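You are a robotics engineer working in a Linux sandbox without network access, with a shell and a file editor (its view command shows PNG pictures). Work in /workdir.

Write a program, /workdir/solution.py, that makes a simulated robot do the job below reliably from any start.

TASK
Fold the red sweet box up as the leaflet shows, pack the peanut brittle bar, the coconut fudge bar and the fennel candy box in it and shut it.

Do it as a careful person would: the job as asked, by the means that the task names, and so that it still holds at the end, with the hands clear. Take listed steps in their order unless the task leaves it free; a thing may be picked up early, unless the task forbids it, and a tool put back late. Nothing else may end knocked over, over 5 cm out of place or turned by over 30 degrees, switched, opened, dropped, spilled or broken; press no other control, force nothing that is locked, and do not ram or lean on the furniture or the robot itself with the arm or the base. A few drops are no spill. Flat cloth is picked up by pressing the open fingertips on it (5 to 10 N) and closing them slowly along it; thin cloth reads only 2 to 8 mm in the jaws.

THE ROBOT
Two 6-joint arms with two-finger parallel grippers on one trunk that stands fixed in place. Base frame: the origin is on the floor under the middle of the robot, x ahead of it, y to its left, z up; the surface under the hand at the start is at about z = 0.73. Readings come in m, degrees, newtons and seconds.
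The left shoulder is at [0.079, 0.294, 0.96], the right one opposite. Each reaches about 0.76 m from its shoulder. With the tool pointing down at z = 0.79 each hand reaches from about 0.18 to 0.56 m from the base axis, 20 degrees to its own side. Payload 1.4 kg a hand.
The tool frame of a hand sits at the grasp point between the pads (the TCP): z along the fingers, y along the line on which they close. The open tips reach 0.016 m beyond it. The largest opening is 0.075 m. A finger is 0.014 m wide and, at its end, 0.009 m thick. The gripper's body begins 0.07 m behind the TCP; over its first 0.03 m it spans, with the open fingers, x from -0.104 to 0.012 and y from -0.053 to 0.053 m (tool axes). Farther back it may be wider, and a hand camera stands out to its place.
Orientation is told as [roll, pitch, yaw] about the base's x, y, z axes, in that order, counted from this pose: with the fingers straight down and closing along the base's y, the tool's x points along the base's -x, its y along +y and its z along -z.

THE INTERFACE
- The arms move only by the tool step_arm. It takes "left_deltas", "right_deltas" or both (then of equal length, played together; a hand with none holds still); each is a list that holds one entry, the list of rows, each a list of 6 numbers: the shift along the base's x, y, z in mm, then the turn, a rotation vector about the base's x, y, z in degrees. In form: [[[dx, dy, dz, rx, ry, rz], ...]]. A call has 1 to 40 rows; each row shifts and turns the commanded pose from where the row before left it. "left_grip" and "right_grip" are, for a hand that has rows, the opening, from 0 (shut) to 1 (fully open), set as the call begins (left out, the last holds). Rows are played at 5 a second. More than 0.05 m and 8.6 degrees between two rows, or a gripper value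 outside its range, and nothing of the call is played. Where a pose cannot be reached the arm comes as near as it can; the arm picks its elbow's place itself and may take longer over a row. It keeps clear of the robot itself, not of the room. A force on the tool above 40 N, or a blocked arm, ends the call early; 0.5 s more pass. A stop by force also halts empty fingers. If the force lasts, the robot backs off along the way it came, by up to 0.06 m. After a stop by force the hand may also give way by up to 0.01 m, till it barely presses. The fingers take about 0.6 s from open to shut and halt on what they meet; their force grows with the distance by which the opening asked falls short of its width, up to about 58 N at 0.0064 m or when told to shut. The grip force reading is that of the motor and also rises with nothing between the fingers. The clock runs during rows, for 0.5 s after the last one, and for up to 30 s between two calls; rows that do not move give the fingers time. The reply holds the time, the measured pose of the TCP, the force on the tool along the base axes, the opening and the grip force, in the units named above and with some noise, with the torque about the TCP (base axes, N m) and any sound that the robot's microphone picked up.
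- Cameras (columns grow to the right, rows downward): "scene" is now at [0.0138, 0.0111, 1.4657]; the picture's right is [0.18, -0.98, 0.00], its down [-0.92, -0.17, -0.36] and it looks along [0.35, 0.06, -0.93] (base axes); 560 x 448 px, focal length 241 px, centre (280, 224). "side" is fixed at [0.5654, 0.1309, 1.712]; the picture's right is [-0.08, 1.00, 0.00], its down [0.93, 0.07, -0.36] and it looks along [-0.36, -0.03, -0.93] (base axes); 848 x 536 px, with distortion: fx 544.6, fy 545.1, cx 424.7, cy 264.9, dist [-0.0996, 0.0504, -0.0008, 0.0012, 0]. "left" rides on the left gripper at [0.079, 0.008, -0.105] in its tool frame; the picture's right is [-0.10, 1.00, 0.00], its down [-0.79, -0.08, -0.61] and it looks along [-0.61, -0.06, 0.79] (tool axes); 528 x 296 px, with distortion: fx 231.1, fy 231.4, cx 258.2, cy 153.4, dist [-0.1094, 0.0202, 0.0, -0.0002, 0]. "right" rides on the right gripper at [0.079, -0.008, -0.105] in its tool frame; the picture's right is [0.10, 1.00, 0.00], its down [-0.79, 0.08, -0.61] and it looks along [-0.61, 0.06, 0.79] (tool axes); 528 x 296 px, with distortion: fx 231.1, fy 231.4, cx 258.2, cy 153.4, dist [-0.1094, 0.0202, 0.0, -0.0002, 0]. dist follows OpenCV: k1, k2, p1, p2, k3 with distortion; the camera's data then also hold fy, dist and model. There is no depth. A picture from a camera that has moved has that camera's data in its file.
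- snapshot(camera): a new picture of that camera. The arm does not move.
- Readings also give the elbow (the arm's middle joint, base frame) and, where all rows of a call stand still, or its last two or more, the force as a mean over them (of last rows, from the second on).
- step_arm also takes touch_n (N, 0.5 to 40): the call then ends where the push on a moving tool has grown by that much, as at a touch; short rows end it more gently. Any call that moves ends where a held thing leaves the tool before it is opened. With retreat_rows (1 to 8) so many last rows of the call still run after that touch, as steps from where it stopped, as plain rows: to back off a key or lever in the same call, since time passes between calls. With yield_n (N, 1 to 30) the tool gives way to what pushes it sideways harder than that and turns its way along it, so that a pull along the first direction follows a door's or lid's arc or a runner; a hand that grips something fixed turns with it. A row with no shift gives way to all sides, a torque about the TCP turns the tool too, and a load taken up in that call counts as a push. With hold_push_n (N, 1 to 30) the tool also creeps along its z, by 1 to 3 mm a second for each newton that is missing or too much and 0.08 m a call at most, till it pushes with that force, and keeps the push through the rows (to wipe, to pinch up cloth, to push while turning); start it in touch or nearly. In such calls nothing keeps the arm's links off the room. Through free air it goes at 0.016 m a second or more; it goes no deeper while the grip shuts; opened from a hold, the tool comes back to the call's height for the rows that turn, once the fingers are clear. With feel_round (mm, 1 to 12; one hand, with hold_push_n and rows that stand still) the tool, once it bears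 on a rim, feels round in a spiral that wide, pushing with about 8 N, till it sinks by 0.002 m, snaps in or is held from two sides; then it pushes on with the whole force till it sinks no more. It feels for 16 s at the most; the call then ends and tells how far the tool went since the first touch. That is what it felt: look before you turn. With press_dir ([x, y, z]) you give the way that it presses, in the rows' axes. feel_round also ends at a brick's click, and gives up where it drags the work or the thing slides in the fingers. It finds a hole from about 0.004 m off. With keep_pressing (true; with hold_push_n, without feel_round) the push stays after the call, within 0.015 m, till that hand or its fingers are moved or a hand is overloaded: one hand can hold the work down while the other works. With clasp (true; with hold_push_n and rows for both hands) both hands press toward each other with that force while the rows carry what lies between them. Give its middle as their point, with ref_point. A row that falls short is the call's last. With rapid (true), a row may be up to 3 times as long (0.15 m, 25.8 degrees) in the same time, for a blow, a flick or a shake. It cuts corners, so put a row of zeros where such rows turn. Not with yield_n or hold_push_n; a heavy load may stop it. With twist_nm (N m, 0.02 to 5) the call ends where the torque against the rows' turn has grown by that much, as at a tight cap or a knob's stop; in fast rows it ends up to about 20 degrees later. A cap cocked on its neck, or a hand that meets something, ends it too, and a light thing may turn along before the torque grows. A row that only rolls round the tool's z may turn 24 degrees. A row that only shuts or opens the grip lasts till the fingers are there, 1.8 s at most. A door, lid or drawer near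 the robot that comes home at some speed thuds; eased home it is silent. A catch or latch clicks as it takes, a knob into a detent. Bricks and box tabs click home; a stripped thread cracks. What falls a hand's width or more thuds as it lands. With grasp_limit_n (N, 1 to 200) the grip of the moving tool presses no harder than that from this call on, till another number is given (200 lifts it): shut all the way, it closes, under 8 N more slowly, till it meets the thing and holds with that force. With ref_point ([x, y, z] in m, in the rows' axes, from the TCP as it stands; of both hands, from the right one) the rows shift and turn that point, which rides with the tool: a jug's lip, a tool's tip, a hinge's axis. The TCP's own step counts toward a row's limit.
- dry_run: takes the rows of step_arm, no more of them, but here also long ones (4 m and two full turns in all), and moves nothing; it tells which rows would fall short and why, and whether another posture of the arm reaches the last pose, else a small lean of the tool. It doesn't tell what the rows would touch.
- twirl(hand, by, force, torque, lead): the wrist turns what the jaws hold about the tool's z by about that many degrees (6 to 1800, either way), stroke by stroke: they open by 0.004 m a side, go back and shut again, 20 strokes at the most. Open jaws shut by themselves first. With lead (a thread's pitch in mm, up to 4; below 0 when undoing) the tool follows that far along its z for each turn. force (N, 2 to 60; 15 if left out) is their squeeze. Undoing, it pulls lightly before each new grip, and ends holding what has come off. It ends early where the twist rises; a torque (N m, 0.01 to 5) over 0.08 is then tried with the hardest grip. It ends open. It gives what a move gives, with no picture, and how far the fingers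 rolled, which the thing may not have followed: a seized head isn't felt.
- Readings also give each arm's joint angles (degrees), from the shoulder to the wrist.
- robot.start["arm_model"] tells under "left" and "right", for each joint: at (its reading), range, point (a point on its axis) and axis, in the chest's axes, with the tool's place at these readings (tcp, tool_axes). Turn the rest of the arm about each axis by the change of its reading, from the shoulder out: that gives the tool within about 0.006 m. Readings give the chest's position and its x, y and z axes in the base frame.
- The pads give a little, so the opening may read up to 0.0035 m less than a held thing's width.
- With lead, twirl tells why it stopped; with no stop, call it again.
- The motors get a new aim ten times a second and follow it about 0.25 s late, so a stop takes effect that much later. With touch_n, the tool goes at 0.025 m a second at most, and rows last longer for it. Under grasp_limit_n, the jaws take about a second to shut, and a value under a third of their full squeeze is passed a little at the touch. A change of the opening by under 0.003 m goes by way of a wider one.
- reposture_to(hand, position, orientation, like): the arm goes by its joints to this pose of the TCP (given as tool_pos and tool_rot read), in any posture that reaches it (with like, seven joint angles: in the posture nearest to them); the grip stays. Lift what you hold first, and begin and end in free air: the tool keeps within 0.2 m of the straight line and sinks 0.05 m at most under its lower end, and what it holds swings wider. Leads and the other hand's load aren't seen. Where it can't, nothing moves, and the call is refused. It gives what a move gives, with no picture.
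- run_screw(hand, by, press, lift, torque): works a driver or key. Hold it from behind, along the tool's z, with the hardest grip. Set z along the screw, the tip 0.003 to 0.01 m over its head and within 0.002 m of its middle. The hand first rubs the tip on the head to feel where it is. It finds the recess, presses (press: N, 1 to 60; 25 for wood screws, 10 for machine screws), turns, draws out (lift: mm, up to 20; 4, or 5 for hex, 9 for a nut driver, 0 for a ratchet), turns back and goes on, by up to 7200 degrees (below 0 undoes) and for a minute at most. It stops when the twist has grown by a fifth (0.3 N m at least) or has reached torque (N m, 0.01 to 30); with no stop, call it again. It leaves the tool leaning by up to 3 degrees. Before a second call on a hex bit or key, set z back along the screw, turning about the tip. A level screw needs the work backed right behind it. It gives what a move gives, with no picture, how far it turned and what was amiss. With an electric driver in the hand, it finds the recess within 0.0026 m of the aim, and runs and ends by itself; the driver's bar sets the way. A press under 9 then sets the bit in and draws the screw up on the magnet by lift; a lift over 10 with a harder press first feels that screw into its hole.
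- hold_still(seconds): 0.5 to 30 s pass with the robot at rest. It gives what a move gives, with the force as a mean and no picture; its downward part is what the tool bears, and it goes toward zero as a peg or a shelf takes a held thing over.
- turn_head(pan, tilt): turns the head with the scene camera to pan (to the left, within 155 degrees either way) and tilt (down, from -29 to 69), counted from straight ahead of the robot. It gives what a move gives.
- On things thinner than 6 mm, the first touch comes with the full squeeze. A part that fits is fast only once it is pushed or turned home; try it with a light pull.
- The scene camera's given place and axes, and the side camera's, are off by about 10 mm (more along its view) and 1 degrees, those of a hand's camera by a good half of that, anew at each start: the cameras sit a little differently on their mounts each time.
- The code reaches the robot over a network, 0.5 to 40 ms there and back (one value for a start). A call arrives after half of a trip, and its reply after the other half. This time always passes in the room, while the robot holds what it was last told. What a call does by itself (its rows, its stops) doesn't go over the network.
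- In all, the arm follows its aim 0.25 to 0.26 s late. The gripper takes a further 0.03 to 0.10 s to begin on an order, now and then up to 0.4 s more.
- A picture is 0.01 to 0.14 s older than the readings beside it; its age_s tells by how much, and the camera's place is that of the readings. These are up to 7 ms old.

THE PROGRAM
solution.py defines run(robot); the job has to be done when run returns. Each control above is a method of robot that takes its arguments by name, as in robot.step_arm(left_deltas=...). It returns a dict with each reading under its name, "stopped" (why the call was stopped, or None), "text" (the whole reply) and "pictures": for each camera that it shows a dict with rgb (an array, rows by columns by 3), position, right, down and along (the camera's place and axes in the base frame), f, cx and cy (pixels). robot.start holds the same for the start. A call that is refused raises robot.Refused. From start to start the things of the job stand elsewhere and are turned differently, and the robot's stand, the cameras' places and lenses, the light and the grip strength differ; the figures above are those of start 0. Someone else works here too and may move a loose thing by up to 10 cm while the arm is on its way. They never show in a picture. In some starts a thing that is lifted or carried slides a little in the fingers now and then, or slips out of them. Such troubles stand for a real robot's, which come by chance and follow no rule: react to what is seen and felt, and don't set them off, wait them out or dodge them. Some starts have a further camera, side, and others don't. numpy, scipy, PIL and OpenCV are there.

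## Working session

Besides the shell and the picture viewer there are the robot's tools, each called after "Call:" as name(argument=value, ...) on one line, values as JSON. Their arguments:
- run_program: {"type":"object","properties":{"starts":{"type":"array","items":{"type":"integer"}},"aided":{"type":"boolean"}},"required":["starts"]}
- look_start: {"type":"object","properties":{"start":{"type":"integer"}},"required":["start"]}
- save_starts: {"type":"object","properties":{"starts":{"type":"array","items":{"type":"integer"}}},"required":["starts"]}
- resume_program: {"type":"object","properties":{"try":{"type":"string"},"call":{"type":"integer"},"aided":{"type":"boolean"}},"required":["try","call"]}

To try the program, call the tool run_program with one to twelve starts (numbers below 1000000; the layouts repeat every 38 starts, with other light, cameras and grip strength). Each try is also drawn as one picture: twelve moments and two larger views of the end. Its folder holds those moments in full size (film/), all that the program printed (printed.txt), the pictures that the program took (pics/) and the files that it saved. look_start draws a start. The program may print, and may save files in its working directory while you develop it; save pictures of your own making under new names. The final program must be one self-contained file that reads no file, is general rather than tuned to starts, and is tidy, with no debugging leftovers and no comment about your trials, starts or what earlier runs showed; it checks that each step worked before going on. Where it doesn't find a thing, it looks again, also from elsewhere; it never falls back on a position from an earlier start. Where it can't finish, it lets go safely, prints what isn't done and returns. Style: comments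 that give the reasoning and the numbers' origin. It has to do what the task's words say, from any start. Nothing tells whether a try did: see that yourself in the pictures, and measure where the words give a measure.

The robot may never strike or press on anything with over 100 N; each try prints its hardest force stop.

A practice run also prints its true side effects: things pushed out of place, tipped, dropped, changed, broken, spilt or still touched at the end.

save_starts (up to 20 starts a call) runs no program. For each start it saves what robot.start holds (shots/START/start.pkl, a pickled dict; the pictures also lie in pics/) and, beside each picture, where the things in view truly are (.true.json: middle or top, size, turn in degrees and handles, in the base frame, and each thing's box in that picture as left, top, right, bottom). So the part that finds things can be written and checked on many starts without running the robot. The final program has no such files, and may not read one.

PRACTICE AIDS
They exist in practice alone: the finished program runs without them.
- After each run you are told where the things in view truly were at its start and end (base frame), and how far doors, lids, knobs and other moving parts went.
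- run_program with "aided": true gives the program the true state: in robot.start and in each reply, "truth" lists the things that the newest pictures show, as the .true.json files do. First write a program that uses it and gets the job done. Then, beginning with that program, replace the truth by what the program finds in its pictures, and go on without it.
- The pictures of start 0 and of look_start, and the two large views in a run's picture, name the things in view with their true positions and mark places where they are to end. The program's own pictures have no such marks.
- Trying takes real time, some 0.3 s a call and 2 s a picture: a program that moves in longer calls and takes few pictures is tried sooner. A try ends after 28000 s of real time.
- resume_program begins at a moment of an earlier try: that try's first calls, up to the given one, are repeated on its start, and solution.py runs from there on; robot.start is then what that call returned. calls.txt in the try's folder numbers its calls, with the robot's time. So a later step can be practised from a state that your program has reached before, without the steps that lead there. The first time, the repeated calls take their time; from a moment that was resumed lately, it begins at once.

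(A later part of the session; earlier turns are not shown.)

```bash
cd /workdir; cat core.py
```

```text
import numpy as np, cv2, pickle, time, os
from scipy.spatial.transform import Rotation as Rot
np.set_printoptions(precision=2,suppress=True,linewidth=190)
DEG=np.pi/180; MM=1e-3
DOWN=np.diag([-1.,1,-1])
def rot(v): return cv2.Rodrigues(np.asarray(v,float))[0]
def rotvec(R): return Rot.from_matrix(R).as_rotvec()
def rx(a): return rot([a*DEG,0,0])
def ry(a): return rot([0,a*DEG,0])
def rz(a): return rot([0,0,a*DEG])
def cross(a,b): return a[...,[1,2,0]]*b[...,[2,0,1]]-a[...,[2,0,1]]*b[...,[1,2,0]]
def from_rpy(r): return rz(r[2])@ry(r[1])@rx(r[0])@DOWN
FRICTION=np.array([.27,.85,.6,.5,.42,.45])*DEG
SAG=np.array([.03,-.1,.35,-.2,0,.03])*DEG
FLEX=np.array([0,.05,.01,.48,.86,.71])*DEG
GIVE=np.array([.0,.07,.06,.07,.11,.1])
STIFF=np.array([72,65,80,12,12.5,12.5])
class Arm:
    def __init__(s,side,start):
        m=start['arm_model'][side]; k=[0,1,3,4,5,6]; chest=np.array([0,0,start['chest position'][2]])
        s.side=side; s.at=np.array(m['at'])[k]*DEG; s.range=np.array(m['range'])[k]*DEG
        s.pt=np.array(m['point'])[k]+chest; s.ax=np.array(m['axis'])[k]; s.ax/=np.linalg.norm(s.ax,axis=1)[:,None]
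        s.tcp=np.array(m['tcp'])+chest; U,_,V=np.linalg.svd(np.array(m['tool_axes']).T); s.R=U@V
        s.push=(np.zeros(3),np.zeros(3)); s.cal=np.zeros(18); s.qc=None; s.read(start); s.qc=s.q.copy(); s.cmd=s.nominal; s.aim=s.pose()
    def fk(s,q):
        R=np.eye(3);t=np.zeros(3);A=np.zeros((6,3));P=np.zeros((6,3))
        for i in range(6):
            A[i]=R@s.ax[i];P[i]=R@s.pt[i]+t; r=rot(s.ax[i]*(q[i]-s.at[i]))
            t=t+R@(s.pt[i]-r@s.pt[i]);R=R@r
        return R@s.tcp+t,R@s.R,A,P
    def gravity(s,q):
        p,R,A,P=s.fk(q); m=np.array([0,1.4,1.,.5,.4,.6]); c=np.array([P[0],(P[1]+P[2])/2,(P[2]+P[3])/2,(P[3]+P[4])/2,P[5],p-R[:,2]*.1])
        M=np.cumsum(m[::-1])[::-1]; C=np.cumsum((m[:,None]*c)[::-1],0)[::-1]
        return -9.81*cross(A,C-M[:,None]*P)[:,2]
    def true(s,q,lag=0,cal=None):
        c=s.cal if cal is None else cal
        give=GIVE*lag; give[0]=.2*DEG*np.tanh((lag*np.ones(6))[0]/.003)+.06*(lag*np.ones(6))[0]
        p,R,A,P=s.fk(q+c[:6]+FLEX*s.gravity(q)+give); B=rot(c[9:12]); R=B@R
        return P[0]+B@(p-P[0])+c[6:9]+R@c[12:15],R@rot(c[15:18]),A,P
    def solve(s,model,p,R,q,n=25):
        for _ in range(n):
            p1,R1,A,P=model(q); e=np.r_[p-p1,.2*cv2.Rodrigues(R@R1.T)[0].ravel()]
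            if np.abs(e).max()<3e-5: break
            J=np.r_[cross(A,p1-P).T,.2*A.T]; d=J.T@np.linalg.solve(J@J.T+1e-5*np.eye(6),e)
            q=np.clip(q+d*min(1,.4/max(1e-9,np.abs(d).max())),s.range[:,0],s.range[:,1])
        return q,np.linalg.norm(e)
    def ik(s,p,R):
        sg=1 if s.side=='right' else -1; x,y,z=R.T; w=p-.044*x-.1663*z-(.06,-.3*sg,.96); b=np.arctan2(w[1],w[0]); r=np.array([np.cos(b),np.sin(b),0]); l=np.array([-r[1],r[0],0])
        th=np.arctan2(z@r,z[2])%(2*np.pi); e1=np.cos(th)*r-(0,0,np.sin(th)); u=np.array([np.hypot(w[0],w[1])-.02-.074*np.sin(th),w[2]-.074*np.cos(th)])
        a,f=.264,np.hypot(.06,.245); c=(u@u-a*a-f*f)/(2*a*f); e=np.arccos(np.clip(c,-1,1))
        q2=np.arctan2(u[0],u[1])-np.arctan2(f*np.sin(e),a+f*np.cos(e)); q3=e+np.arctan2(.06,.245)
        return np.array([sg*b,q2,q3 if c<1 else -1,th-q2-q3,np.arccos(np.clip(sg*(z@l),-1,1)),sg*np.arctan2(-e1@y,e1@x)])
    def margin(s,q):
        lo=s.range[:,0].copy(); lo[2]=25*DEG
        return np.minimum(q-lo,s.range[:,1]-q).min()/DEG
    def joints(s,p,R):
        q,e=s.solve(s.true,p,R,np.clip(s.ik(p,R),s.range[:,0]+.1,s.range[:,1]-.1))
        if e>.002: print('   joints',s.side,np.round(e*1000,1),np.round(q/DEG))
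        return q
    def swing(s,p,R):
        q0=s.joints(*s.aim); q1=s.joints(p,R); n=int(np.abs(q1-q0).max()/DEG/5)+1
        return [s.true(q0+(q1-q0)*t)[:2] for t in np.arange(1,n+1)/n]
    def read(s,r):
        h=s.side; s.nominal=np.array(r[h+'_tool_pos']),from_rpy(r[h+'_tool_rot'])
        q=np.array(r[h+'_joint angles'])[[0,1,3,4,5,6]]*DEG; p,R,A,P=s.fk(q); J=cross(A,p-P).T
        s.q=q+J.T@np.linalg.solve(J@J.T+.04*np.eye(3),s.nominal[0]-p)
        s.force=np.array(r[h+'_force']); s.width=r[h+'_gripper_width']; s.squeeze=r[h+'_finger_force']
    def pose(s): return s.true(s.q,s.q-s.qc)[:2]
    def plan(s,way,step,turn,contact,push=None):
        """way: list of true TCP poses; push=(force, tool point) is reached at the end. Returns rows."""
        p,R=s.aim; poses=[]
        for p1,R1 in way:
            w=rotvec(R1@R.T); n=max(1,int(np.ceil(max(np.linalg.norm(p1-p)/step,np.linalg.norm(w)/DEG/turn)-1e-6)))
            poses+=[(p+(p1-p)*t,rot(w*t)@R) for t in np.arange(1,n+1)/n]; p,R=p1,R1
        s.aim=(p,R); rows=[]; old=s.push; new=old if push is None else push; s.push=new
        n=int(np.linalg.norm(new[0]-old[0])/4); poses+=[poses[-1]]*(n-len(poses))
        contact=contact or old[0].any()
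        q0=s.qd if contact else s.q
        lead=s.lead if contact else s.qc-s.q+SAG
        for i,(p,R) in enumerate(poses):
            t=(i+1)/len(poses); _,_,A,P=s.fk(q0)
            load=sum(k*cross(A,p+R@pt-P)@F for k,(F,pt) in ((1-t,old),(t,new)))/STIFF
            q,e=s.solve(lambda q:s.true(q,-lead-load),p,R,q0)
            if e>.002: print('   ik',s.side,np.round(e*1000,1),np.round(q/DEG))
            if e>.02: raise Stop
            lead=np.clip(lead+4*(q-q0),-FRICTION,FRICTION)
            q0=q; s.qc=np.clip(q+lead+load-SAG,s.range[:,0]+.01,s.range[:,1]-.01); pc,Rc=s.fk(s.qc)[:2]
            row=np.r_[(pc-s.cmd[0])/MM,rotvec(Rc@s.cmd[1].T)/DEG]; n=int(max(np.linalg.norm(row[:3])/49,np.linalg.norm(row[3:])/8.5))+1
            rows+=[row/n]*n; s.cmd=(pc,Rc)
        s.qd,s.lead=q0,lead
        return rows
class Stop(Exception): pass
class Bot:
    lenient=False
    def __init__(s,robot,resume=None):
        s.r=robot
        if resume: s.__dict__.update(pickle.load(open(resume,'rb'))); return
        s.n=0; s.truth={}; s.arm={h:Arm(h,robot.start) for h in ('left','right')}; s.take(robot.start)
    def take(s,r):
        for t in r.get('truth',[]) or []: s.truth[t['name'].replace('red sweet box ','')]=t
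        if 'clock' in r: s.clock=r['clock']
    def save(s):
        pickle.dump({k:v for k,v in s.__dict__.items() if k!='r'},open(f'state{s.n}.pkl','wb')); print('checkpoint',s.n)
    def go(s,left=None,right=None,step=.03,turn=7,wait=0,contact=False,push=None,**kw):
        rows={h:s.arm[h].plan(w if isinstance(w,list) else [w],step,turn,contact,push) for h,w in (('left',left),('right',right)) if w is not None}
        n=max(len(v) for v in rows.values())+wait
        for h in rows: rows[h]+=[np.zeros(6)]*(n-len(rows[h]))
        for i in range(0,n,40):
            r=s.r.step_arm(**{h+'_deltas':[np.array(v[i:i+40]).tolist()] for h,v in rows.items()},**kw); s.n+=1; s.take(r)
            for a in s.arm.values(): a.read(r)
            odd={k:v for k,v in r.items() if not any(k.endswith(e) for e in ('stopped','text','clock','_pos','_rot','_force','mean force','_torque','_width','angles','_elbow','z of','chest position','chest axes','tilt','truth','pictures','so far'))}
            if odd and not r['stopped']: print('NOTE',s.n,odd)
            if r['stopped']: print('STOPPED',s.n,r['stopped'])
            for h in rows:
                a=s.arm[h]; e=np.linalg.norm(rotvec(a.cmd[1]@a.nominal[1].T))/DEG
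                if i+40>=n and e>7 and not a.push[0].any(): print('   OFF',s.n,h,np.round((a.cmd[0]-a.nominal[0])/MM),round(e,1),np.round((a.qc-a.q)/DEG,1))
            if r['stopped'] or any('reach' in k for k in odd):
                for h in rows: a=s.arm[h]; a.cmd=a.nominal; a.qc=a.q.copy(); a.qd=a.q.copy(); a.aim=a.pose(); a.push=(np.zeros(3),np.zeros(3)); a.lead=np.zeros(6)
                if not s.lenient: s.keep(); raise Stop
                break
        s.keep(); return r
    def keep(s):
        os.makedirs('st',exist_ok=True); pickle.dump({k:v for k,v in s.__dict__.items() if k!='r'},open(f'st/{s.n}.pkl','wb'))
    def fix(s,*hs,tol=.0012,n=3):
        for _ in range(n):
            w={h:s.arm[h].aim for h in hs if np.linalg.norm(s.arm[h].pose()[0]-s.arm[h].aim[0])>tol}
            if not w: break
            s.go(**w)
    def snap(s,*cams):
        for c in cams:
            r=s.r.snapshot(camera=c); s.n+=1; s.take(r); p=r['pictures'][c]
            pickle.dump(dict(cam=c,n=s.n,pic=p,truth=dict(s.truth),arm=s.arm),open(f'shot{s.n:03d}_{c}.pkl','wb')); cv2.imwrite(f'p{s.n:03d}_{c}.png',p['rgb'][...,::-1])
        return p
    def hold(s,t):
        r=s.r.hold_still(seconds=t); s.n+=1; s.take(r)
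        for a in s.arm.values(): a.read(r)
        s.keep()
    def box(s):
        t=s.truth['red sweet box']; c=np.array([*t['centre'][:2],.73]); y=t['yaw']
        L,Rr=s.truth.get('left outer wall'),s.truth.get('right outer wall')
        if L and Rr and 'pivot' in L:
            d=np.array(Rr['centre'])-L['centre']; y2=np.arctan2(d[1],d[0])/DEG
            if abs((y2-y+180)%360-180)<1: y=y2
        return c,rz(y)
    def box0(s):
        t=s.truth['red sweet box']; return np.array([*t['centre'][:2],.73]),rz(t['yaw'])
    def show(s,h,tag='',pt=(0,0,0)):
        a=s.arm[h]; p,R=a.pose(); pb,Rb=s.box(); pt=np.array(pt)*MM
        print(s.n,tag,h[0],'at',np.round(Rb.T@(p+R@pt-pb)/MM,1),'err',np.round(Rb.T@(p-a.aim[0])/MM,1),np.round(Rb.T@rotvec(R@a.aim[1].T)/DEG,1),'F',np.round(Rb.T@a.force),'w',round(a.width*1000,1),s.angs())
    def angs(s):
        t=s.truth['red sweet box']
        return ' '.join(f"{''.join(w[0] for w in k.split())}={t['now']:.1f}" for k,t in sorted(s.truth.items()) if 'now' in t and abs(t['now'])>0.5)+f" box {t['centre']} {t['yaw']} {t['tilt']}"
```

```bash
cd /workdir; cat model.py
```

```text
from core import *
TABLE=.73
def mirror(P): return [(-x,y) for x,y in P][::-1]
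def both(P): return P+mirror(P)
def flip(P): return [(x,-y) for x,y in P][::-1]
EAR=[(89.9,62.8),(142,62.8),(145.3,65.5),(145.3,106),(123,119.5),(89.9,122.8)]
# name: parent, point on the crease, direction from the crease to the free end, outline
PANELS={'base':(None,(0,0),(0,0),both([(93.3,-59),(93.3,59)])),
 'front':('base',(0,-59),(0,-1),both([(0,-113.5),(7.4,-116.6),(10.5,-124),(89.9,-123.5),(89.9,-59)])),
 'back':('base',(0,59),(0,1),both([(89.9,59),(89.9,123.8)])),
 'lid':('back',(0,123.8),(0,1),both([(82,123.8),(82,238.5)])),
 'flap':('lid',(0,238.5),(0,1),both([(78.3,238.5),(78.3,279),(75.8,288),(69,294.8),(60,297.3)]))}
for s,n in ((1,'R'),(-1,'L')):
    m=(lambda P:P) if s>0 else mirror
    PANELS.update({'fear'+n:('front',(89.9*s,0),(s,0),m(flip(EAR))),'bear'+n:('back',(89.9*s,0),(s,0),m(EAR)),
     'outer'+n:('base',(93.3*s,0),(s,0),m([(93.3,-60.3),(158.3,-60.3),(158.3,60.3),(93.3,60.3)])),
     'top'+n:('outer'+n,(158.3*s,0),(s,0),m([(158.3,-56),(165.1,-56),(165.1,56),(158.3,56)])),
     'inner'+n:('top'+n,(165.1*s,0),(s,0),m([(165.1,-56),(228.5,-54),(228.5,54),(165.1,56)])),
     'wing'+n:('lid',(82*s,0),(s,0),m([(82,126.5),(95,129.5),(108,137.5),(124,153.5),(138.5,175),(138.5,212.5),(82,232)]))})
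TRUTH={'front':'front wall','back':'back wall','lid':'lid','flap':'tuck flap'}
for n,w in (('R','right'),('L','left')): TRUTH.update({'fear'+n:w+' front ear','bear'+n:w+' back ear','outer'+n:w+' outer wall','top'+n:w+' wall top','inner'+n:w+' inner wall','wing'+n:w+' lid wing'})
def frames(ang):
    """flat blank (mm) -> box frame (mm), for each panel"""
    F={}
    for n,(par,c,d,_) in PANELS.items():
        if par is None: F[n]=(np.zeros(3),np.eye(3)); continue
        r=rot(np.array([d[1],-d[0],0])*ang.get(n,0)*DEG); c=np.array([*c,1.5]); t,R=F[par]; F[n]=(t+R@(c-r@c),R@r)
    return F
def tool(z,y):
    z=np.array(z,float); z/=np.linalg.norm(z); y=np.array(y,float); y-=z*(y@z); y/=np.linalg.norm(y); return np.c_[np.cross(y,z),y,z]
def hand_points(w):
    P=[];L=[]
    for s in (1,-1):
        for z,x0,x1,t in ((16,-5,6,9),(8,-11,6,9),(0,-19,6,9),(-13,-30,6,9),(-26,-41,6,13),(-40,-52,6,19),(-55,-65,6,19)):
            for x in np.linspace(x0,x1,int((x1-x0)/12)+2):
                for y in (0,t): P.append((x,s*(w/2+y),z)); L.append('finger')
    for z in (-70,-85,-100):
        for x in np.linspace(-104,12,7):
            for y in np.linspace(-53,53,7):
                if z==-70 or abs(y)>52 or x in (-104,12): P.append((x,y,z)); L.append('body')
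    for z in (-130,-160,-190):
        for a in np.arange(0,360,30)*DEG: P.append((-45+40*np.cos(a),40*np.sin(a),z)); L.append('body')
    for x in (30,50): P.append((x,0,-120)); L.append('cam')
    a=np.array([-.61,0,.79]); u=np.array([.79,0,.61])
    for i in (-21,21):
        for j in (-21,21):
            for k in (0,-25): P.append(np.array([79,j,-105])+i*u+k*a); L.append('cam')
    return np.array(P,float),np.array(L)
def panel_dist(X,name,F):
    t,R=F[name]; Y=(X-t)@R; V=np.array(PANELS[name][3],float); E=np.roll(V,-1,0)-V
    d=Y[:,None,:2]-V; u=np.clip((d*E).sum(2)/np.maximum((E*E).sum(1),1e-9),0,1); e=np.linalg.norm(d-u[...,None]*E,axis=2).min(1)
    c=E[:,0]*d[...,1]-E[:,1]*d[...,0]; y0=V[:,1]<=Y[:,1,None]; y1=np.roll(y0,-1,1); ins=((y0&~y1&(c>0)).sum(1)-(~y0&y1&(c<0)).sum(1))!=0
    return np.hypot(np.where(ins,0,e),Y[:,2]-1.5)-1.5
def on(panel,ang,tip,z,y,pt=(0,0,16)):
    t,R=frames(ang)[panel]; Rt=R@tool(z,y); return t+R@np.array(tip,float)-Rt@np.array(pt,float),Rt
def at(P,R,pt=(0,0,16)): return np.array(P,float)-R@np.array(pt,float),R
def turned(pose,c,w):
    r=rot(np.array(w,float)*DEG); c=np.array(c,float); return c+r@(pose[0]-c),r@pose[1]
def shifted(pose,d): return pose[0]+d,pose[1]
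def backed(pose,d): return pose[0]-d*pose[1][:,2],pose[1]
sin=lambda a:np.sin(a*DEG)
cos=lambda a:np.cos(a*DEG)
class Dev(Bot):
    """poses in the box frame, mm"""
    def begin(s,start):
        cal=pickle.load(open('/workdir/v/cal18.pkl','rb'))
        for h,a in s.arm.items(): a.cal=cal[start,h]; a.aim=a.pose()
        s.locate()
    def locate(s): s.pb,s.Rb=s.box()
    def W(s,pose): return s.pb+s.Rb@pose[0]*MM,s.Rb@pose[1]
    def B(s,pose): return s.Rb.T@(pose[0]-s.pb)/MM,s.Rb.T@pose[1]
    def aim(s,h): return s.B(s.arm[h].aim)
    def mv(s,h,*poses,grip=None,F=None,pt=(0,0,16),**kw):
        if F is not None: kw['push']=(s.Rb@np.array((0,0,-F) if np.isscalar(F) else F,float),np.array(pt)*MM)
        if grip is not None: kw[h+'_grip']=grip/75
        return s.go(**{h:[s.W(p) for p in poses] or [s.arm[h].aim]},**kw)
    def swing(s,h,pose,grip=None,**kw):
        if grip is not None: kw[h+'_grip']=grip/75
        return s.go(**{h:s.arm[h].swing(*s.W(pose))},step=.05,turn=8.5,**kw)
    def sh(s,h,tag='',pt=(0,0,16)):
        a=s.arm[h]; p,R=s.B(a.pose()); pa,Ra=s.aim(h); pt=np.array(pt,float); t=s.truth['red sweet box']; pb,Rb=s.box()
        an=' '.join(f"{k}={s.truth[n]['now']:.0f}" for k,n in TRUTH.items() if n in s.truth and abs(s.truth[n].get('now',0))>.9)
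        print(s.n,f'{s.clock:.0f}s',tag,h[0],np.round(p+R@pt).astype(int),'err',np.round(p+R@pt-pa-Ra@pt).astype(int),np.round(rotvec(R@Ra.T)/DEG).astype(int),'F',np.round(s.Rb.T@a.force).astype(int),f'w{a.width*1000:.1f}/{a.squeeze:.0f}',an,'| box',np.round(s.Rb.T@(np.array(t['centre'])-s.pb)/MM).astype(int),round(rotvec(Rb@s.Rb.T)[2]/DEG,1),t['tilt'])
def guard(f):
    def run(robot):
        try: f(robot)
        except Stop: print('ABORT')
    return run
def pinch(panel,ang,tip,pitch,flip=1,s=(0,1),out=(1,0)):
    z=-(cos(pitch)*np.array([*s,0.])+sin(pitch)*np.array([*out,0.]))
    return on(panel,ang,(*tip,1.5),z,(0,0,flip))
def drag(b,goal,pts,N=7):
    d0=np.arctan2(b.Rb[1,0],b.Rb[0,0])/DEG; p0=b.pb.copy(); g=np.array([*goal[:2],TABLE]); dd=(goal[2]-90-d0+180)%360-180
    def pose(h,t,z):
        P,R=pts[h]; Rb=rz(d0+dd*t); p,R=at((*P,z),R); return p0+(g-p0)*t+Rb@p*MM,Rb@R
    b.go(**{h:b.arm[h].swing(*pose(h,0,35)) for h in pts},step=.05,turn=8.5,left_grip=0,right_grip=0)
    b.go(**{h:pose(h,0,4) for h in pts},step=.01); b.go(**{h:pose(h,0,3) for h in pts},push=(np.array([0,0,-N]),np.array([0,0,.016])))
    b.go(**{h:[pose(h,t,3) for t in np.linspace(0,1,12)[1:]] for h in pts},step=.015)
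    b.go(**{h:pose(h,1,40) for h in pts},push=(np.zeros(3),np.zeros(3)),step=.012); b.locate()
def straddle(b,h,E,n,pitch,sg,T,G=17,N=18,hold=2,gap=4):
    """E: point of the edge, n: outward normal (box frame)"""
    n=np.array([*n,0.]); up=np.array([0,0,1.]); ax=np.cross(n,up)
    R=tool(-up,sg*n); R=R@ry(pitch); lean=lambda t:rot(ax*t*DEG)@R; xo=5*np.sign(-pitch) if pitch else 0
    A=(xo,sg*37.5,16); P=np.array([*E,0.])+n*gap; W=lambda:b.arm[h].width*1000
    b.swing(h,at(P+30*up,lean(-6),A),grip=75); b.mv(h,at(P+8*up,lean(-6),A),at(P+2*up,lean(-6),A),step=.006)
    b.mv(h,at(P,lean(-6),A),F=.5,pt=A); P=P-n*(gap+1)
    b.mv(h,at(P,lean(-6),A),F=np.array([0,0,-.5])-n*.5,pt=A,step=.003)
    b.mv(h,at(P,lean(-2.5),A),F=14,pt=(xo,-sg*10,16))
    b.mv(h,grip=0,grasp_limit_n=9,wait=5); w=W(); b.sh(h,'shut',(xo,sg*w/2,16)); ok=w>55
    if ok:
        Bp=(xo,-sg*(w/2+9),16); p,Rn=b.B(b.arm[h].pose()); Q=p+Rn@Bp; Q[2]=3
        b.mv(h,*[at(Q+n*t*.1,lean(t),Bp) for t in np.r_[0,np.linspace(4,T,8)]],F=N,pt=Bp,grip=0,grasp_limit_n=G,turn=7); b.sh(h,'tilt',(xo,-sg*(W()/2+9),16)); ok=W()>48
        if hold and ok: b.hold(hold)
    b.mv(h,backed(b.aim(h),8),F=0,grip=75,step=.008); b.mv(h,backed(b.aim(h),20),step=.02); b.swing(h,at(P-20*n+70*up,lean(10),A)); b.sh(h,'free'); b.locate()
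    return ok
def ang(b,k): return b.truth[TRUTH[k]]['now']
def carried(b,pose,goal,t):
    """pose in the box frame, with the box t of the way to goal"""
    d0=np.arctan2(b.Rb[1,0],b.Rb[0,0])/DEG; dd=(goal[2]-90-d0+180)%360-180; r=rz(dd*t)
    return b.Rb.T@(np.array([*goal[:2],TABLE])-b.pb)/MM*t+r@pose[0],r@pose[1]
def bdir(b): return (np.arctan2(b.Rb[1,0],b.Rb[0,0])/DEG+90+180)%360-180
def shove(b,h,P,a):
    R=tool((0,0,-1),(-1,0,0)); P=np.array([*P,0.]); c=np.array([0,59,0.]); c=c-(P-c)*150**2/((P-c)@(P-c)); p0=at(P,R)
    b.swing(h,shifted(p0,(0,0,30)),grip=0); b.mv(h,shifted(p0,(0,0,2)),step=.01); b.mv(h,p0,F=.3)
    b.mv(h,*[turned(p0,c,(0,0,t)) for t in np.linspace(0,a,8)[1:]],step=.015); b.mv(h,shifted(b.aim(h),(0,0,30)),F=0,step=.012); b.sh(h,'shoved'); b.locate()
def slide(b,h,goal,P=(40,0),N=6):
    R=tool((0,0,-1),(-1,0,0)); p0=at((*P,3),R); d=b.Rb.T@(np.array([*goal[:2],TABLE])-b.pb)/MM
    b.swing(h,shifted(p0,(0,0,30)),grip=0); b.mv(h,shifted(p0,(0,0,2)),step=.01); b.mv(h,p0,F=N)
    b.mv(h,shifted(p0,d),step=.012); b.mv(h,shifted(b.aim(h),(0,0,30)),F=0,step=.012); b.sh(h,f'slid {d.round()}'); b.locate()
def scoop(b,h,f,psi,th,edge,sgn,w=50):
    nrm=np.array([0,sgn*sin(psi),-cos(psi)]); off=max(w/2,edge*sin(psi-th)+7) if psi>th+5 else w/2
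    p0=shifted(f(psi),nrm*(off-w/2))
    b.swing(h,backed(p0,45),grip=w); b.mv(h,p0,step=.012); b.sh(h,'in')
    b.mv(h,shifted(f(psi),nrm*(off-w/2)*.5),f(psi),grip=0,grasp_limit_n=200,step=.008,wait=2); b.sh(h,'shut')
def setbox(b,goal): b.pb=np.array([*goal[:2],TABLE]); b.Rb=rz(goal[2]-90)
def bend(b,h,f,a0,a1,goal=None,F=5):
    n=int(abs(a1-a0)/5)+1
    b.mv(h,*[carried(b,f(a0+(a1-a0)*t),goal,t) if goal else f(a0+(a1-a0)*t) for t in np.arange(1,n+1)/n],F=F,turn=6,step=.012)
    if goal: setbox(b,goal)
    b.sh(h,f'bent {a1}')
def cage(b,goal,pts):
    R=tool((0,0,-1),(-1,0,0)); P={h:at((*p,0),R) for h,p in pts.items()}
    b.go(**{h:b.arm[h].swing(*b.W(shifted(P[h],(0,0,35)))) for h in P},step=.05,turn=8.5,left_grip=0,right_grip=0)
    b.go(**{h:b.W(shifted(P[h],(0,0,2))) for h in P},step=.008); b.go(**{h:b.W(P[h]) for h in P},push=(np.array([0,0,-3.]),np.array([0,0,.016])))
    b.go(**{h:[b.W(carried(b,P[h],goal,t)) for t in np.linspace(0,1,12)[1:]] for h in P},step=.012)
    b.go(**{h:b.W(shifted(carried(b,P[h],goal,1),(0,0,40))) for h in P},push=(np.zeros(3),np.zeros(3)),step=.012); b.locate(); print('caged',b.pb*1000,bdir(b))
def radius(b,h,a):
    p,R=b.B(b.arm[h].pose()); r=((p+16*R[:,2])[2]-1.5)/sin(a); print('r',round(r,1)); return r
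def unit(v): v=np.array(v,float); return v/np.linalg.norm(v)
HAND={1:'right',-1:'left'}
def hand(s,lean,pitch,yaw=0):
    """body leaning outward (side s) and toward the front; yaw 0: camera to the front, 90: camera outward"""
    return ry(s*lean)@rx(pitch)@rz(s*yaw)@tool((0,0,-1),(-1,0,0))
def holder(b,s,P,R,N=16):
    h=HAND[s]; p=at((*P,3),R); b.swing(h,shifted(p,(0,0,100)),grip=0); b.mv(h,shifted(p,(0,0,4)),step=.02); b.mv(h,p,F=N); b.sh(h,'holds')
EARKEYS={1:[(-20,58,5,25,35),(30,55,10,30,35),(70,42,27,55,32),(110,33,24,90,27),(140,36,22,90,25),(175,36,26,90,25)],
        -1:[(-20,35,0,90,35),(70,35,0,90,32),(140,35,-8,90,20),(175,35,-15,90,20)]}
def earpose(s,e,a,th,r=40):
    K=np.array(EARKEYS[e],float); l,p,y,z=[np.interp(a,K[:,0],K[:,i]) for i in range(1,5)]; n=np.array([s*sin(a),e*cos(a),0])
    return at(np.array([s*89.9,e*(59+z*cos(th)),z])+r*np.array([s*cos(a),-e*sin(a),0])+n*(1.5+np.hypot(6*sin(a),9*cos(a))),hand(s,l,p,y))
def ear(b,s,e,top=172,F=5,hold=0):
    h=HAND[s]; th=ang(b,'back' if e>0 else 'front'); P=lambda a:earpose(s,e,a,th)
    b.swing(h,shifted(P(-20),(s*40,0,30)),grip=0); b.mv(h,P(-20),step=.015); b.sh(h,'at')
    for a0,a1,f in ((-20,60,1),(60,120,2),(120,150,3),(150,top,F)):
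        b.mv(h,*[P(a) for a in np.linspace(a0,a1,int((a1-a0)/12)+2)[1:]],F=np.array([-s*sin(a1),-e*cos(a1),0])*f); b.sh(h,f'ear {a1}')
    if hold: b.hold(hold)
    b.mv(h,*[P(a) for a in np.linspace(top,110,6)[1:]],F=0); q=shifted(P(110),(s*25,0,0)); b.mv(h,q,shifted(q,(s*45,0,25))); b.sh(h,'free'); b.locate()
def scoop2(b,h,f,psi,th,edge,sgn,r0,r1,w=50):
    nrm=np.array([0,sgn*sin(psi),-cos(psi)]); off=max(w/2,edge*sin(psi-th)+7) if psi>th+5 else w/2
    p0=shifted(f(psi,r0),nrm*(off-w/2))
    b.swing(h,backed(p0,45),grip=w); b.mv(h,p0,step=.012); b.sh(h,'in')
    b.mv(h,f(psi,r0),f(psi,r1),grip=18,grasp_limit_n=200,step=.004); b.mv(h,grip=0,wait=2); b.sh(h,'shut')
def letgo(b,s,up=60):
    h=HAND[s]; b.mv(h,backed(b.aim(h),10),F=0); b.mv(h,shifted(b.aim(h),(0,0,up)))
def park(b,s): b.go(**{HAND[s]:b.arm[HAND[s]].swing(np.array([.3,-.3*s,.9]),DOWN)},step=.05,turn=8.5)
def walls(b,mid=(.39,-.14,-42),goal=(.41,-.11,-2)):
    h='right'
    for k in range(3):
        if ang(b,'front')>18: break
        straddle(b,h,(20,-59-65*cos(ang(b,'front'))),(0,-1),-15,1,48)
    F=lambda a,r:pinch('front',{'front':a},(-35,-59-r),22,-1,(0,-1)); f=lambda a:F(a,r)
    scoop2(b,h,F,45,ang(b,'front'),67,-1,44,40); r=40; bend(b,h,f,45,90); r=radius(b,h,90); bend(b,h,f,90,146); b.hold(12); b.sh(h); bend(b,h,f,146,86,mid,F=0)
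    b.mv(h,grip=24,wait=1); b.mv(h,backed(f(86),50)); b.sh(h,'free'); b.locate(); b.mv(h,shifted(b.aim(h),(130,40,20))); b.save()
    holder(b,-1,(-190,-20),hand(-1,5,32,0),10); b.locate()
    for k in range(4):
        if ang(b,'back')>18: break
        straddle(b,h,(117,59+61*cos(ang(b,'back'))),(0,1),-10,-1,48)
    E=lambda a,r:pinch('bearR',{'back':a},(127,59+r),22,-1); e=lambda a:E(a,r)
    scoop2(b,h,E,45,ang(b,'back'),57,1,43,39); r=39; bend(b,h,e,45,80); r=radius(b,h,80); letgo(b,-1,70); park(b,-1)
    bend(b,h,e,80,140,goal); b.hold(12); b.sh(h); bend(b,h,e,140,84,F=0)
    b.mv(h,grip=24,wait=1); b.mv(h,backed(e(84),50)); b.sh(h,'free'); b.locate()
def sidepinch(s,o,a,r=38,y=-22,pit=15):
    n='R' if s>0 else 'L'; t=(a-o)/2; T,R=frames({'outer'+n:o,'top'+n:t,'inner'+n:t})['inner'+n]
    return at(T+R@np.array([s*(165.1+r),y,1.5]),hand(s,90-a,pit,0))
def rollpose(s,x,z,lean,w,y=-15,pit=20):
    """x, z: pad-side tip of the inner finger"""
    R=hand(s,lean,pit,0); return at((s*x,y,z),R,(0,s*w/2,16))
def sidelift(b,s):
    h=HAND[s]; n='R' if s>0 else 'L'; A=lambda:sum(ang(b,k+n) for k in ('outer','top','inner'))
    for k in range(3):
        if A()>12: break
        straddle(b,h,(s*(165+63.4*cos(A())),-35),(s,0),15,-s,44)
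    w=50; off=max(w/2,66*sin(45-A())+7); p0=shifted(sidepinch(s,0,45,46),np.array([s*sin(45),0,-cos(45)])*(off-w/2))
    b.swing(h,backed(p0,45),grip=w); b.mv(h,p0,step=.012); b.sh(h,'in')
    b.mv(h,sidepinch(s,0,45,46),sidepinch(s,0,45,40),grip=18,grasp_limit_n=200,step=.004); b.mv(h,grip=0,wait=2); b.sh(h,'shut')
    def go(o0,a0,o1,a1,F):
        b.mv(h,*[sidepinch(s,o0+(o1-o0)*t,a0+(a1-a0)*t,40) for t in np.linspace(0,1,13)[1:]],F=F,turn=6,step=.012); b.sh(h,f'side {o1} {a1}')
    go(0,45,0,112,3); go(0,112,90,115,(-s*2,0,-1)); b.hold(4); go(90,115,50,100,0)
    b.mv(h,grip=24,wait=1); b.mv(h,backed(b.aim(h),45)); b.mv(h,shifted(b.aim(h),(s*60,0,0))); b.sh(h,'free'); b.locate()
def roll(b,s,w=44):
    h=HAND[s]; n='R' if s>0 else 'L'; o=ang(b,'outer'+n); a=o+ang(b,'top'+n)+ang(b,'inner'+n)
    def P(o,a,lean,r=40):
        T,R=frames({'outer'+n:o,'top'+n:(a-o)/2,'inner'+n:(a-o)/2})['inner'+n]; q=T+R@np.array([s*(165.1+r),0,0])
        return rollpose(s,s*q[0]+9*cos(lean),q[2]-9*sin(lean),lean,w)
    p=P(o,a,30); b.swing(h,shifted(p,(s*25,0,40)),grip=w); b.mv(h,shifted(p,(s*15,0,0)),p,step=.015); b.sh(h,'at')
    b.mv(h,*[P(o+(88-o)*t,a+(150-a)*t,30) for t in np.linspace(0,1,8)[1:]],F=(-s*1.5,0,-1),step=.012); b.sh(h,'150')
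    b.mv(h,*[P(88,a,l) for a,l in ((160,28),(170,26),(180,22),(190,18))],F=2.5,step=.012); b.sh(h,'190')
    b.mv(h,rollpose(s,96-w,45,8,w),rollpose(s,96-w,32,0,w),F=2,step=.008); b.sh(h,'down')
    r=b.mv(h,rollpose(s,84,32,0,12),grip=12,F=0,step=.004); b.sh(h,'12'); r=b.mv(h,grip=0,wait=3); b.sh(h,'shut')
    b.mv(h,grip=30,wait=1); b.mv(h,shifted(b.aim(h),(0,-15,65)),step=.015); b.sh(h,'free'); b.locate()
def natural(h,P):
    v=np.array(P[:2])-(.06,.3 if h=='left' else -.3); t=np.clip((np.linalg.norm(v)-.38)*220,0,40)
    return rz(np.arctan2(v[1],v[0])/DEG)@ry(-t)@DOWN
def cage(b,goal,pts):
    def Q(h,t,z):
        P=b.W(carried(b,(np.array([*pts[h],z],float),np.eye(3)),goal,t))[0]; R=natural(h,P); return P-.016*R[:,2],R
    b.go(**{h:b.arm[h].swing(*Q(h,0,35)) for h in pts},step=.05,turn=8.5,left_grip=0,right_grip=0)
    b.go(**{h:Q(h,0,3) for h in pts},step=.008); b.go(**{h:Q(h,0,1) for h in pts},push=(np.array([0,0,-3.]),np.array([0,0,.016])))
    b.go(**{h:[Q(h,t,1) for t in np.linspace(0,1,12)[1:]] for h in pts},step=.012)
    b.go(**{h:Q(h,1,40) for h in pts},push=(np.zeros(3),np.zeros(3)),step=.012); b.locate(); print('caged',b.pb*1000,bdir(b))
def resume(robot,run,n,start=3):
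    b=Dev(robot,f'/workdir/runs/{run:03d}_start{start}/st/{n}.pkl'); b.take(robot.start)
    for a in b.arm.values(): a.read(robot.start)
    b.locate(); print('resumed',b.pb,round(bdir(b),1)); b.sh('right'); return b
def push(b,h,P,f,s):
    """fingertip at P pushes the flat blank along f (box frame) so that its middle goes s"""
    P=np.array([*P,0.]); f=unit([*f,0]); c=np.array([0,59,0.]); w=np.cross(P-c,f)[2]/150**2; c=c+np.cross((0,0,1),f)/w
    def Q(P,z):
        P=b.pb+b.Rb@(P+(0,0,z))*MM; v=P[:2]-(.06,.3 if h=='left' else -.3); R=rz(np.arctan2(v[1],v[0])/DEG)@DOWN; return P-.016*R[:,2],R
    b.go(**{h:b.arm[h].swing(*Q(P-6*f,30)),h+'_grip':0},step=.05,turn=8.5); b.go(**{h:Q(P-6*f,2)},step=.01); b.go(**{h:Q(P-6*f,0)},push=(np.array([0,0,-.3]),np.array([0,0,.016])))
    W=[c+rot((0,0,w*t))@(P-c) for t in np.linspace(0,s,8)]
    b.go(**{h:[Q(p,0) for p in W]},step=.012); b.go(**{h:Q(W[-1],35)},push=(np.zeros(3),np.zeros(3)),step=.012); b.sh(h,'pushed'); b.locate(); print(b.pb,bdir(b))
```

```bash
cd /workdir; cat plan.py feas.py t22.py t9.py; python3 t9.py; cat solution.py; cat mont.py
```

```text
from model import *
d=pickle.load(open('/workdir/shots/3/start.pkl','rb')); ARM={h:Arm(h,d) for h in ('left','right')}
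def follow(h,poses,box):
    Rb=rz(box[2]-90); pb=np.array([box[0],box[1],TABLE]); a=ARM[h]
    Q=np.array([a.ik(pb+Rb@p*MM,Rb@R) for p,R in poses]); lo=a.range[:,0].copy(); lo[2]=25*DEG
    M=np.minimum(Q-lo,a.range[:,1]-Q).min(0)/DEG
    return f'{M.min():.0f}J{M.argmin()+1}',Q/DEG
def clear(p,R,w,ang,skip=()):
    P,L=hand_points(w); X=p+P@R.T; F=frames(ang); o={'table':X[L!='finger',2].min()}
    for n in PANELS:
        if n not in skip: o[n]=panel_dist(X,n,F).min()
    k=min(o,key=o.get); return k,round(float(o[k]))
from scipy.spatial import cKDTree
def gap(a,b,wa=0,wb=0):
    A=a[0]+hand_points(wa)[0]@a[1].T; B=b[0]+hand_points(wb)[0]@b[1].T
    return round(float(cKDTree(A).query(B)[0].min()))
from plan import *
LO=np.array([-148,-88,25,-88,2,-118.]); HI=np.array([173,118,175,88,178,118.])
def ikv(h,p,R):
    sg=1 if h=='right' else -1; x,y,z=R[...,0],R[...,1],R[...,2]; w=p-.044*x-.1663*z-(.06,-.3*sg,.96); b=np.arctan2(w[...,1],w[...,0]); o=0*b
    r=np.stack([np.cos(b),np.sin(b),o],-1); l=np.stack([-np.sin(b),np.cos(b),o],-1); dot=lambda a,b:(a*b).sum(-1)
    th=np.arctan2(dot(z,r),z[...,2])%(2*np.pi); e1=np.cos(th)[...,None]*r-np.stack([o,o,np.sin(th)],-1); u0=np.hypot(w[...,0],w[...,1])-.02-.074*np.sin(th); u1=w[...,2]-.074*np.cos(th)
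    a,f=.264,np.hypot(.06,.245); c=(u0*u0+u1*u1-a*a-f*f)/(2*a*f); e=np.arccos(np.clip(c,-1,1)); q2=np.arctan2(u0,u1)-np.arctan2(f*np.sin(e),a+f*np.cos(e)); q3=e+np.arctan2(.06,.245)
    return np.stack([sg*b,q2,np.where(c<1,q3,-c),th-q2-q3,np.arccos(np.clip(sg*dot(z,l),-1,1)),sg*np.arctan2(-dot(e1,y),dot(e1,x))],-1)/DEG
SPH=np.array([(-45,0,-85,58),(-45,0,-125,52),(-44,0,-166,52),(75,0,-115,28),(0,0,5,12),(-25,0,-40,35)],float)*MM
def beam(p,R):
    c=p[...,None,:]+np.einsum('...ij,kj->...ki',R,SPH[:,:3]); e=np.maximum((-1,-.42,.825)-c,c-(.165,.42,.9))
    return (np.linalg.norm(np.maximum(e,0),axis=-1)+np.minimum(e.max(-1),0)-SPH[:,3]).min(-1)/MM
def score(h,poses,X,Y,D):
    X,Y,D=np.broadcast_arrays(*[np.asarray(v,float) for v in (X,Y,D)]); a=(D-90)*DEG; o=0*a
    Rb=np.stack([np.stack([np.cos(a),-np.sin(a),o],-1),np.stack([np.sin(a),np.cos(a),o],-1),np.stack([o,o,o+1],-1)],-2); pb=np.stack([X,Y,o+TABLE],-1); M=[]
    for p,R in poses:
        P=pb+Rb@(p*MM); Rw=Rb@R; q=ikv(h,P,Rw); M.append(np.concatenate([np.minimum(q-LO,HI-q),beam(P,Rw)[...,None]/2],-1))
    M=np.min(M,0); return M.min(-1),M.argmin(-1)
def table(h,poses,xs=(.32,.36,.40,.44,.48),ys=(-.2,-.1,0),ds=(-60,-45,-30,-15,0,15,30),tag=''):
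    print(tag,h,'| cols: dir',ds,'for y',ys)
    for x in xs:
        s=f'{x:.2f}'
        for y in ys:
            m,k=score(h,poses,x,y,np.array(ds)); s+=' |'+''.join(f'{a:3.0f}' if a>=1 else '  '+'abcdefB'[b] for a,b in zip(m,k))
        print(s)
def pinch(panel,ang,tip,pitch,flip=1,s=(0,1),out=(1,0)):
    """hand in the panel's plane; s = in-plane direction to the free edge, leaning by pitch toward out"""
    z=-(cos(pitch)*np.array([*s,0.])+sin(pitch)*np.array([*out,0.]))
    return on(panel,ang,(*tip,1.5),z,(0,0,flip))
from feas import *
kw=dict(xs=(.37,.40,.43),ys=(-.11,-.06,0),ds=(-15,0,15)); base={'front':84,'back':82,'fearR':90,'fearL':90,'bearR':90,'bearL':90}
def strad(E,n,pitch,sg,T):
    n=np.array([*n,0.]); up=np.array([0,0,1.]); ax=np.cross(n,up); R=tool(-up,sg*n)@ry(pitch); lean=lambda t:rot(ax*t*DEG)@R; P=np.array([*E,0.])+n*4
    return [at(P+30*up,lean(-6),(0,sg*37.5,16)),at(P,lean(-6),(0,sg*37.5,16))]+[at(P-70*n+3*up,lean(t),(0,-sg*37,16)) for t in (0,T/2,T)]
s=-1; n='L'
for pit in (-15,-25):
    S=strad((s*229,-15),(s,0),pit,-s,44); print(pit,[clear(*p,56,base,skip=('inner'+n,'outer'+n,'top'+n)) for p in S]); table('left',S,**kw)
from vis0 import *
import json,glob
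d=pickle.load(open('shots/6/start.pkl','rb'))
for h in ('left','right'):
    K=Kin(d['arm_model'][h]); print(np.degrees(K.rng).T); p,R,A,P=K.fk(np.zeros(6),True); print(p,R,A,P,sep='\n')
for s in range(38):
    T={}
    for f in glob.glob(f'shots/{s}/pics/*.true.json'):
        for t in json.load(open(f))['things']: T[t['name']]=t
    b=T['red sweet box']; print(s,b['centre'][:2],b['yaw'],[(T[k]['centre'][:2],T[k]['yaw']) if k in T else None for k in ('peanut brittle bar','coconut fudge bar','fennel candy box','leaflet')])
[[-148.  -88.    2.  -88.    2. -118.]
 [ 173.  118.  175.   88.  178.  118.]]
[0.0641 0.1337 1.543 ]
[[ 1.      0.0001  0.0001]
 [ 0.0001 -0.     -1.    ]
 [-0.0001  1.     -0.    ]]
[[ 0.      0.     -1.    ]
 [-0.0001  1.      0.    ]
 [-0.0001  1.      0.    ]
 [-0.0001  1.     -0.    ]
 [-1.     -0.0001  0.0001]
 [-0.0001  1.      0.0001]]
[[ 0.06    0.3     0.9191]
 [ 0.08    0.2999  0.96  ]
 [ 0.08    0.3     1.224 ]
 [ 0.02    0.3     1.469 ]
 [-0.0195  0.3001  1.543 ]
 [ 0.0201  0.2647  1.543 ]]
[[-148.  -88.    2.  -88.    2. -118.]
 [ 173.  118.  175.   88.  178.  118.]]
[ 0.0639 -0.1337  1.543 ]
[[ 1.      0.0001 -0.0001]
 [ 0.0001  0.      1.    ]
 [ 0.0001 -1.      0.    ]]
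[[ 0.      0.      1.    ]
 [-0.0001  1.      0.    ]
 [-0.0001  1.      0.    ]
 [-0.0001  1.      0.    ]
 [ 1.      0.0001  0.    ]
 [-0.0001  1.      0.    ]]
[[ 0.06   -0.3     0.9191]
 [ 0.08   -0.3     0.96  ]
 [ 0.0799 -0.3     1.224 ]
 [ 0.0199 -0.2999  1.469 ]
 [-0.0196 -0.3     1.543 ]
 [ 0.0199 -0.2647  1.543 ]]
0 [0.247, -0.122] -100.0 [([0.206, 0.163], -84.0), ([0.42, 0.113], -56.0), ([0.379, 0.225], -71.0), ([0.583, 0.267], -88.0)]
1 [0.456, -0.069] -76.0 [([0.261, 0.199], -105.0), ([0.339, 0.389], -101.0), ([0.439, 0.285], -140.0), None]
2 [0.505, -0.052] 159.0 [([0.349, 0.366], -34.0), ([0.272, 0.193], -114.0), ([0.436, 0.214], -57.0), None]
3 [0.414, -0.085] -94.0 [([0.222, 0.152], 72.0), ([0.377, 0.342], -89.0), ([0.375, 0.215], -135.0), None]
4 [0.403, -0.138] -89.0 [([0.308, 0.374], -29.0), ([0.289, 0.129], -121.0), ([0.478, 0.231], 145.0), ([0.653, 0.242], -88.0)]
5 [0.512, -0.105] 142.0 [([0.492, 0.216], -2.0), ([0.337, 0.238], -100.0), ([0.318, 0.126], 65.0), None]
6 [0.402, -0.125] -92.0 [([0.309, 0.16], -101.0), ([0.414, 0.204], -159.0), ([0.538, 0.208], 126.0), None]
7 [0.343, -0.135] -91.0 [([0.203, 0.191], -147.0), ([0.346, 0.244], 168.0), ([0.417, 0.146], 170.0), None]
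8 [0.321, -0.199] -71.0 [([0.262, 0.305], -120.0), ([0.265, 0.11], -81.0), ([0.393, 0.089], -32.0), ([0.632, 0.225], -93.0)]
9 [0.312, -0.024] -103.0 [([0.349, 0.37], -179.0), ([0.375, 0.249], 128.0), ([0.477, 0.155], 179.0), None]
10 [0.431, -0.156] -144.0 [([0.542, 0.28], 39.0), ([0.462, 0.151], 154.0), ([0.372, 0.057], -1.0), None]
11 [0.453, -0.064] -142.0 [([0.55, 0.183], -80.0), ([0.39, 0.297], 84.0), ([0.354, 0.189], 141.0), None]
12 [0.436, 0.049] -121.0 [([0.407, 0.45], 22.0), ([0.398, 0.278], 0.0), ([0.527, 0.331], 124.0), None]
13 [0.435, -0.162] -104.0 [([0.354, 0.42], 77.0), ([0.488, 0.166], 13.0), ([0.345, 0.15], 67.0), None]
14 [0.41, -0.115] -84.0 [([0.358, 0.211], 171.0), ([0.449, 0.366], 180.0), ([0.485, 0.216], 179.0), None]
15 [0.394, -0.178] -111.0 [([0.336, 0.118], -60.0), ([0.312, 0.346], -136.0), ([0.424, 0.242], 156.0), None]
16 [0.456, 0.156] -46.0 [([0.291, 0.381], -171.0), ([0.228, 0.497], 135.0), ([0.454, 0.404], -91.0), ([0.451, 0.634], -47.0)]
17 [0.245, -0.218] -114.0 [([0.264, 0.109], 169.0), ([0.261, 0.292], -45.0), ([0.369, 0.167], -100.0), ([0.594, 0.259], -91.0)]
18 [0.356, -0.171] -120.0 [([0.268, 0.302], -105.0), ([0.267, 0.169], 51.0), ([0.382, 0.156], 67.0), ([0.57, 0.258], -96.0)]
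19 [0.317, -0.093] -103.0 [([0.324, 0.267], 98.0), ([0.315, 0.374], 20.0), ([0.46, 0.127], 134.0), ([0.631, 0.262], -95.0)]
20 [0.444, -0.146] -87.0 [([0.378, 0.353], 159.0), ([0.24, 0.274], 48.0), ([0.28, 0.082], 91.0), ([0.639, 0.305], -90.0)]
21 [0.3, -0.134] -103.0 [([0.227, 0.296], -37.0), ([0.391, 0.133], 146.0), ([0.354, 0.319], 103.0), None]
22 [0.444, 0.16] -60.0 [([0.255, 0.281], 128.0), ([0.234, 0.476], 177.0), ([0.427, 0.433], -23.0), ([0.475, 0.637], -44.0)]
23 [0.423, -0.038] 140.0 [([0.302, 0.228], 75.0), ([0.418, 0.206], -140.0), ([0.541, 0.126], 113.0), None]
24 [0.355, -0.199] -99.0 [([0.247, 0.108], 180.0), ([0.408, 0.137], -114.0), ([0.3, 0.302], -102.0), None]
25 [0.342, -0.135] -98.0 [([0.292, 0.246], 41.0), ([0.424, 0.168], -54.0), ([0.529, 0.174], 152.0), ([0.689, 0.255], -90.0)]
26 [0.446, -0.172] -117.0 [([0.496, 0.246], 90.0), ([0.623, 0.054], -163.0), ([0.385, 0.083], 30.0), None]
27 [0.411, -0.138] -109.0 [([0.473, 0.325], -18.0), ([0.377, 0.281], -87.0), ([0.525, 0.228], -170.0), None]
28 [0.311, -0.212] 145.0 [([0.482, 0.038], 17.0), ([0.561, 0.132], 156.0), ([0.566, -0.027], 131.0), None]
29 [0.422, -0.118] -94.0 [([0.376, 0.279], -89.0), ([0.517, 0.198], -96.0), ([0.589, 0.071], 132.0), None]
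30 [0.321, -0.125] -105.0 [([0.39, 0.217], 142.0), ([0.514, 0.274], -136.0), ([0.498, 0.118], 114.0), None]
31 [0.321, -0.17] -142.0 [([0.554, -0.147], 176.0), ([0.441, 0.083], 27.0), ([0.644, 0.014], -79.0), None]
32 [0.33, -0.122] -118.0 [([0.329, 0.147], 38.0), ([0.455, 0.272], -111.0), ([0.442, 0.161], 31.0), None]
33 [0.365, -0.169] -90.0 [([0.238, 0.175], 135.0), ([0.355, 0.248], 115.0), ([0.454, 0.126], -75.0), None]
34 [0.357, -0.248] -130.0 [([0.554, 0.152], 41.0), ([0.472, 0.006], 157.0), ([0.643, 0.044], 167.0), None]
35 [0.249, -0.147] -88.0 [([0.268, 0.307], 127.0), ([0.386, 0.229], 60.0), ([0.346, 0.09], -142.0), None]
36 [0.453, -0.186] -111.0 [([0.4, 0.227], 3.0), ([0.508, 0.149], -158.0), ([0.574, 0.288], 82.0), None]
37 [0.399, -0.08] -84.0 [([0.466, 0.299], -151.0), ([0.385, 0.192], 8.0), ([0.536, 0.144], 111.0), None]
import sys; sys.path.insert(0,'/workdir')
from model import *
@guard
def run(robot):
    b=resume(robot,45,62)
    if ang(b,'back')<70: return
    holder(b,-1,(-62,20),hand(-1,35,12,90),14); b.locate()
    b.mv('right',shifted(b.aim('right'),(40,-40,30)))
    frontwall(b,1); b.save()
    ear(b,1,-1); ear(b,1,1); b.save(); b.snap('side')
import sys
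from PIL import Image, ImageDraw
def mont(files,out,cols=3,scale=1.0,rot=False):
    ims=[Image.open(f).convert('RGB') for f in files]
    if rot: ims=[i.rotate(180) for i in ims]
    ims=[i.resize((int(i.width*scale),int(i.height*scale)),Image.LANCZOS) for i in ims]
    w=max(i.width for i in ims);h=max(i.height for i in ims)
    rows=(len(ims)+cols-1)//cols
    W=Image.new('RGB',(w*cols,h*rows))
    for k,i in enumerate(ims):
        ImageDraw.Draw(i).text((3,3),files[k].split('/')[-1],fill=(255,255,0))
        W.paste(i,((k%cols)*w,(k//cols)*h))
    W.save(out)
if __name__=='__main__':
    out,cols,scale,rot=sys.argv[1:5]
    mont(sys.argv[5:],out,int(cols),float(scale),rot=='1')
```

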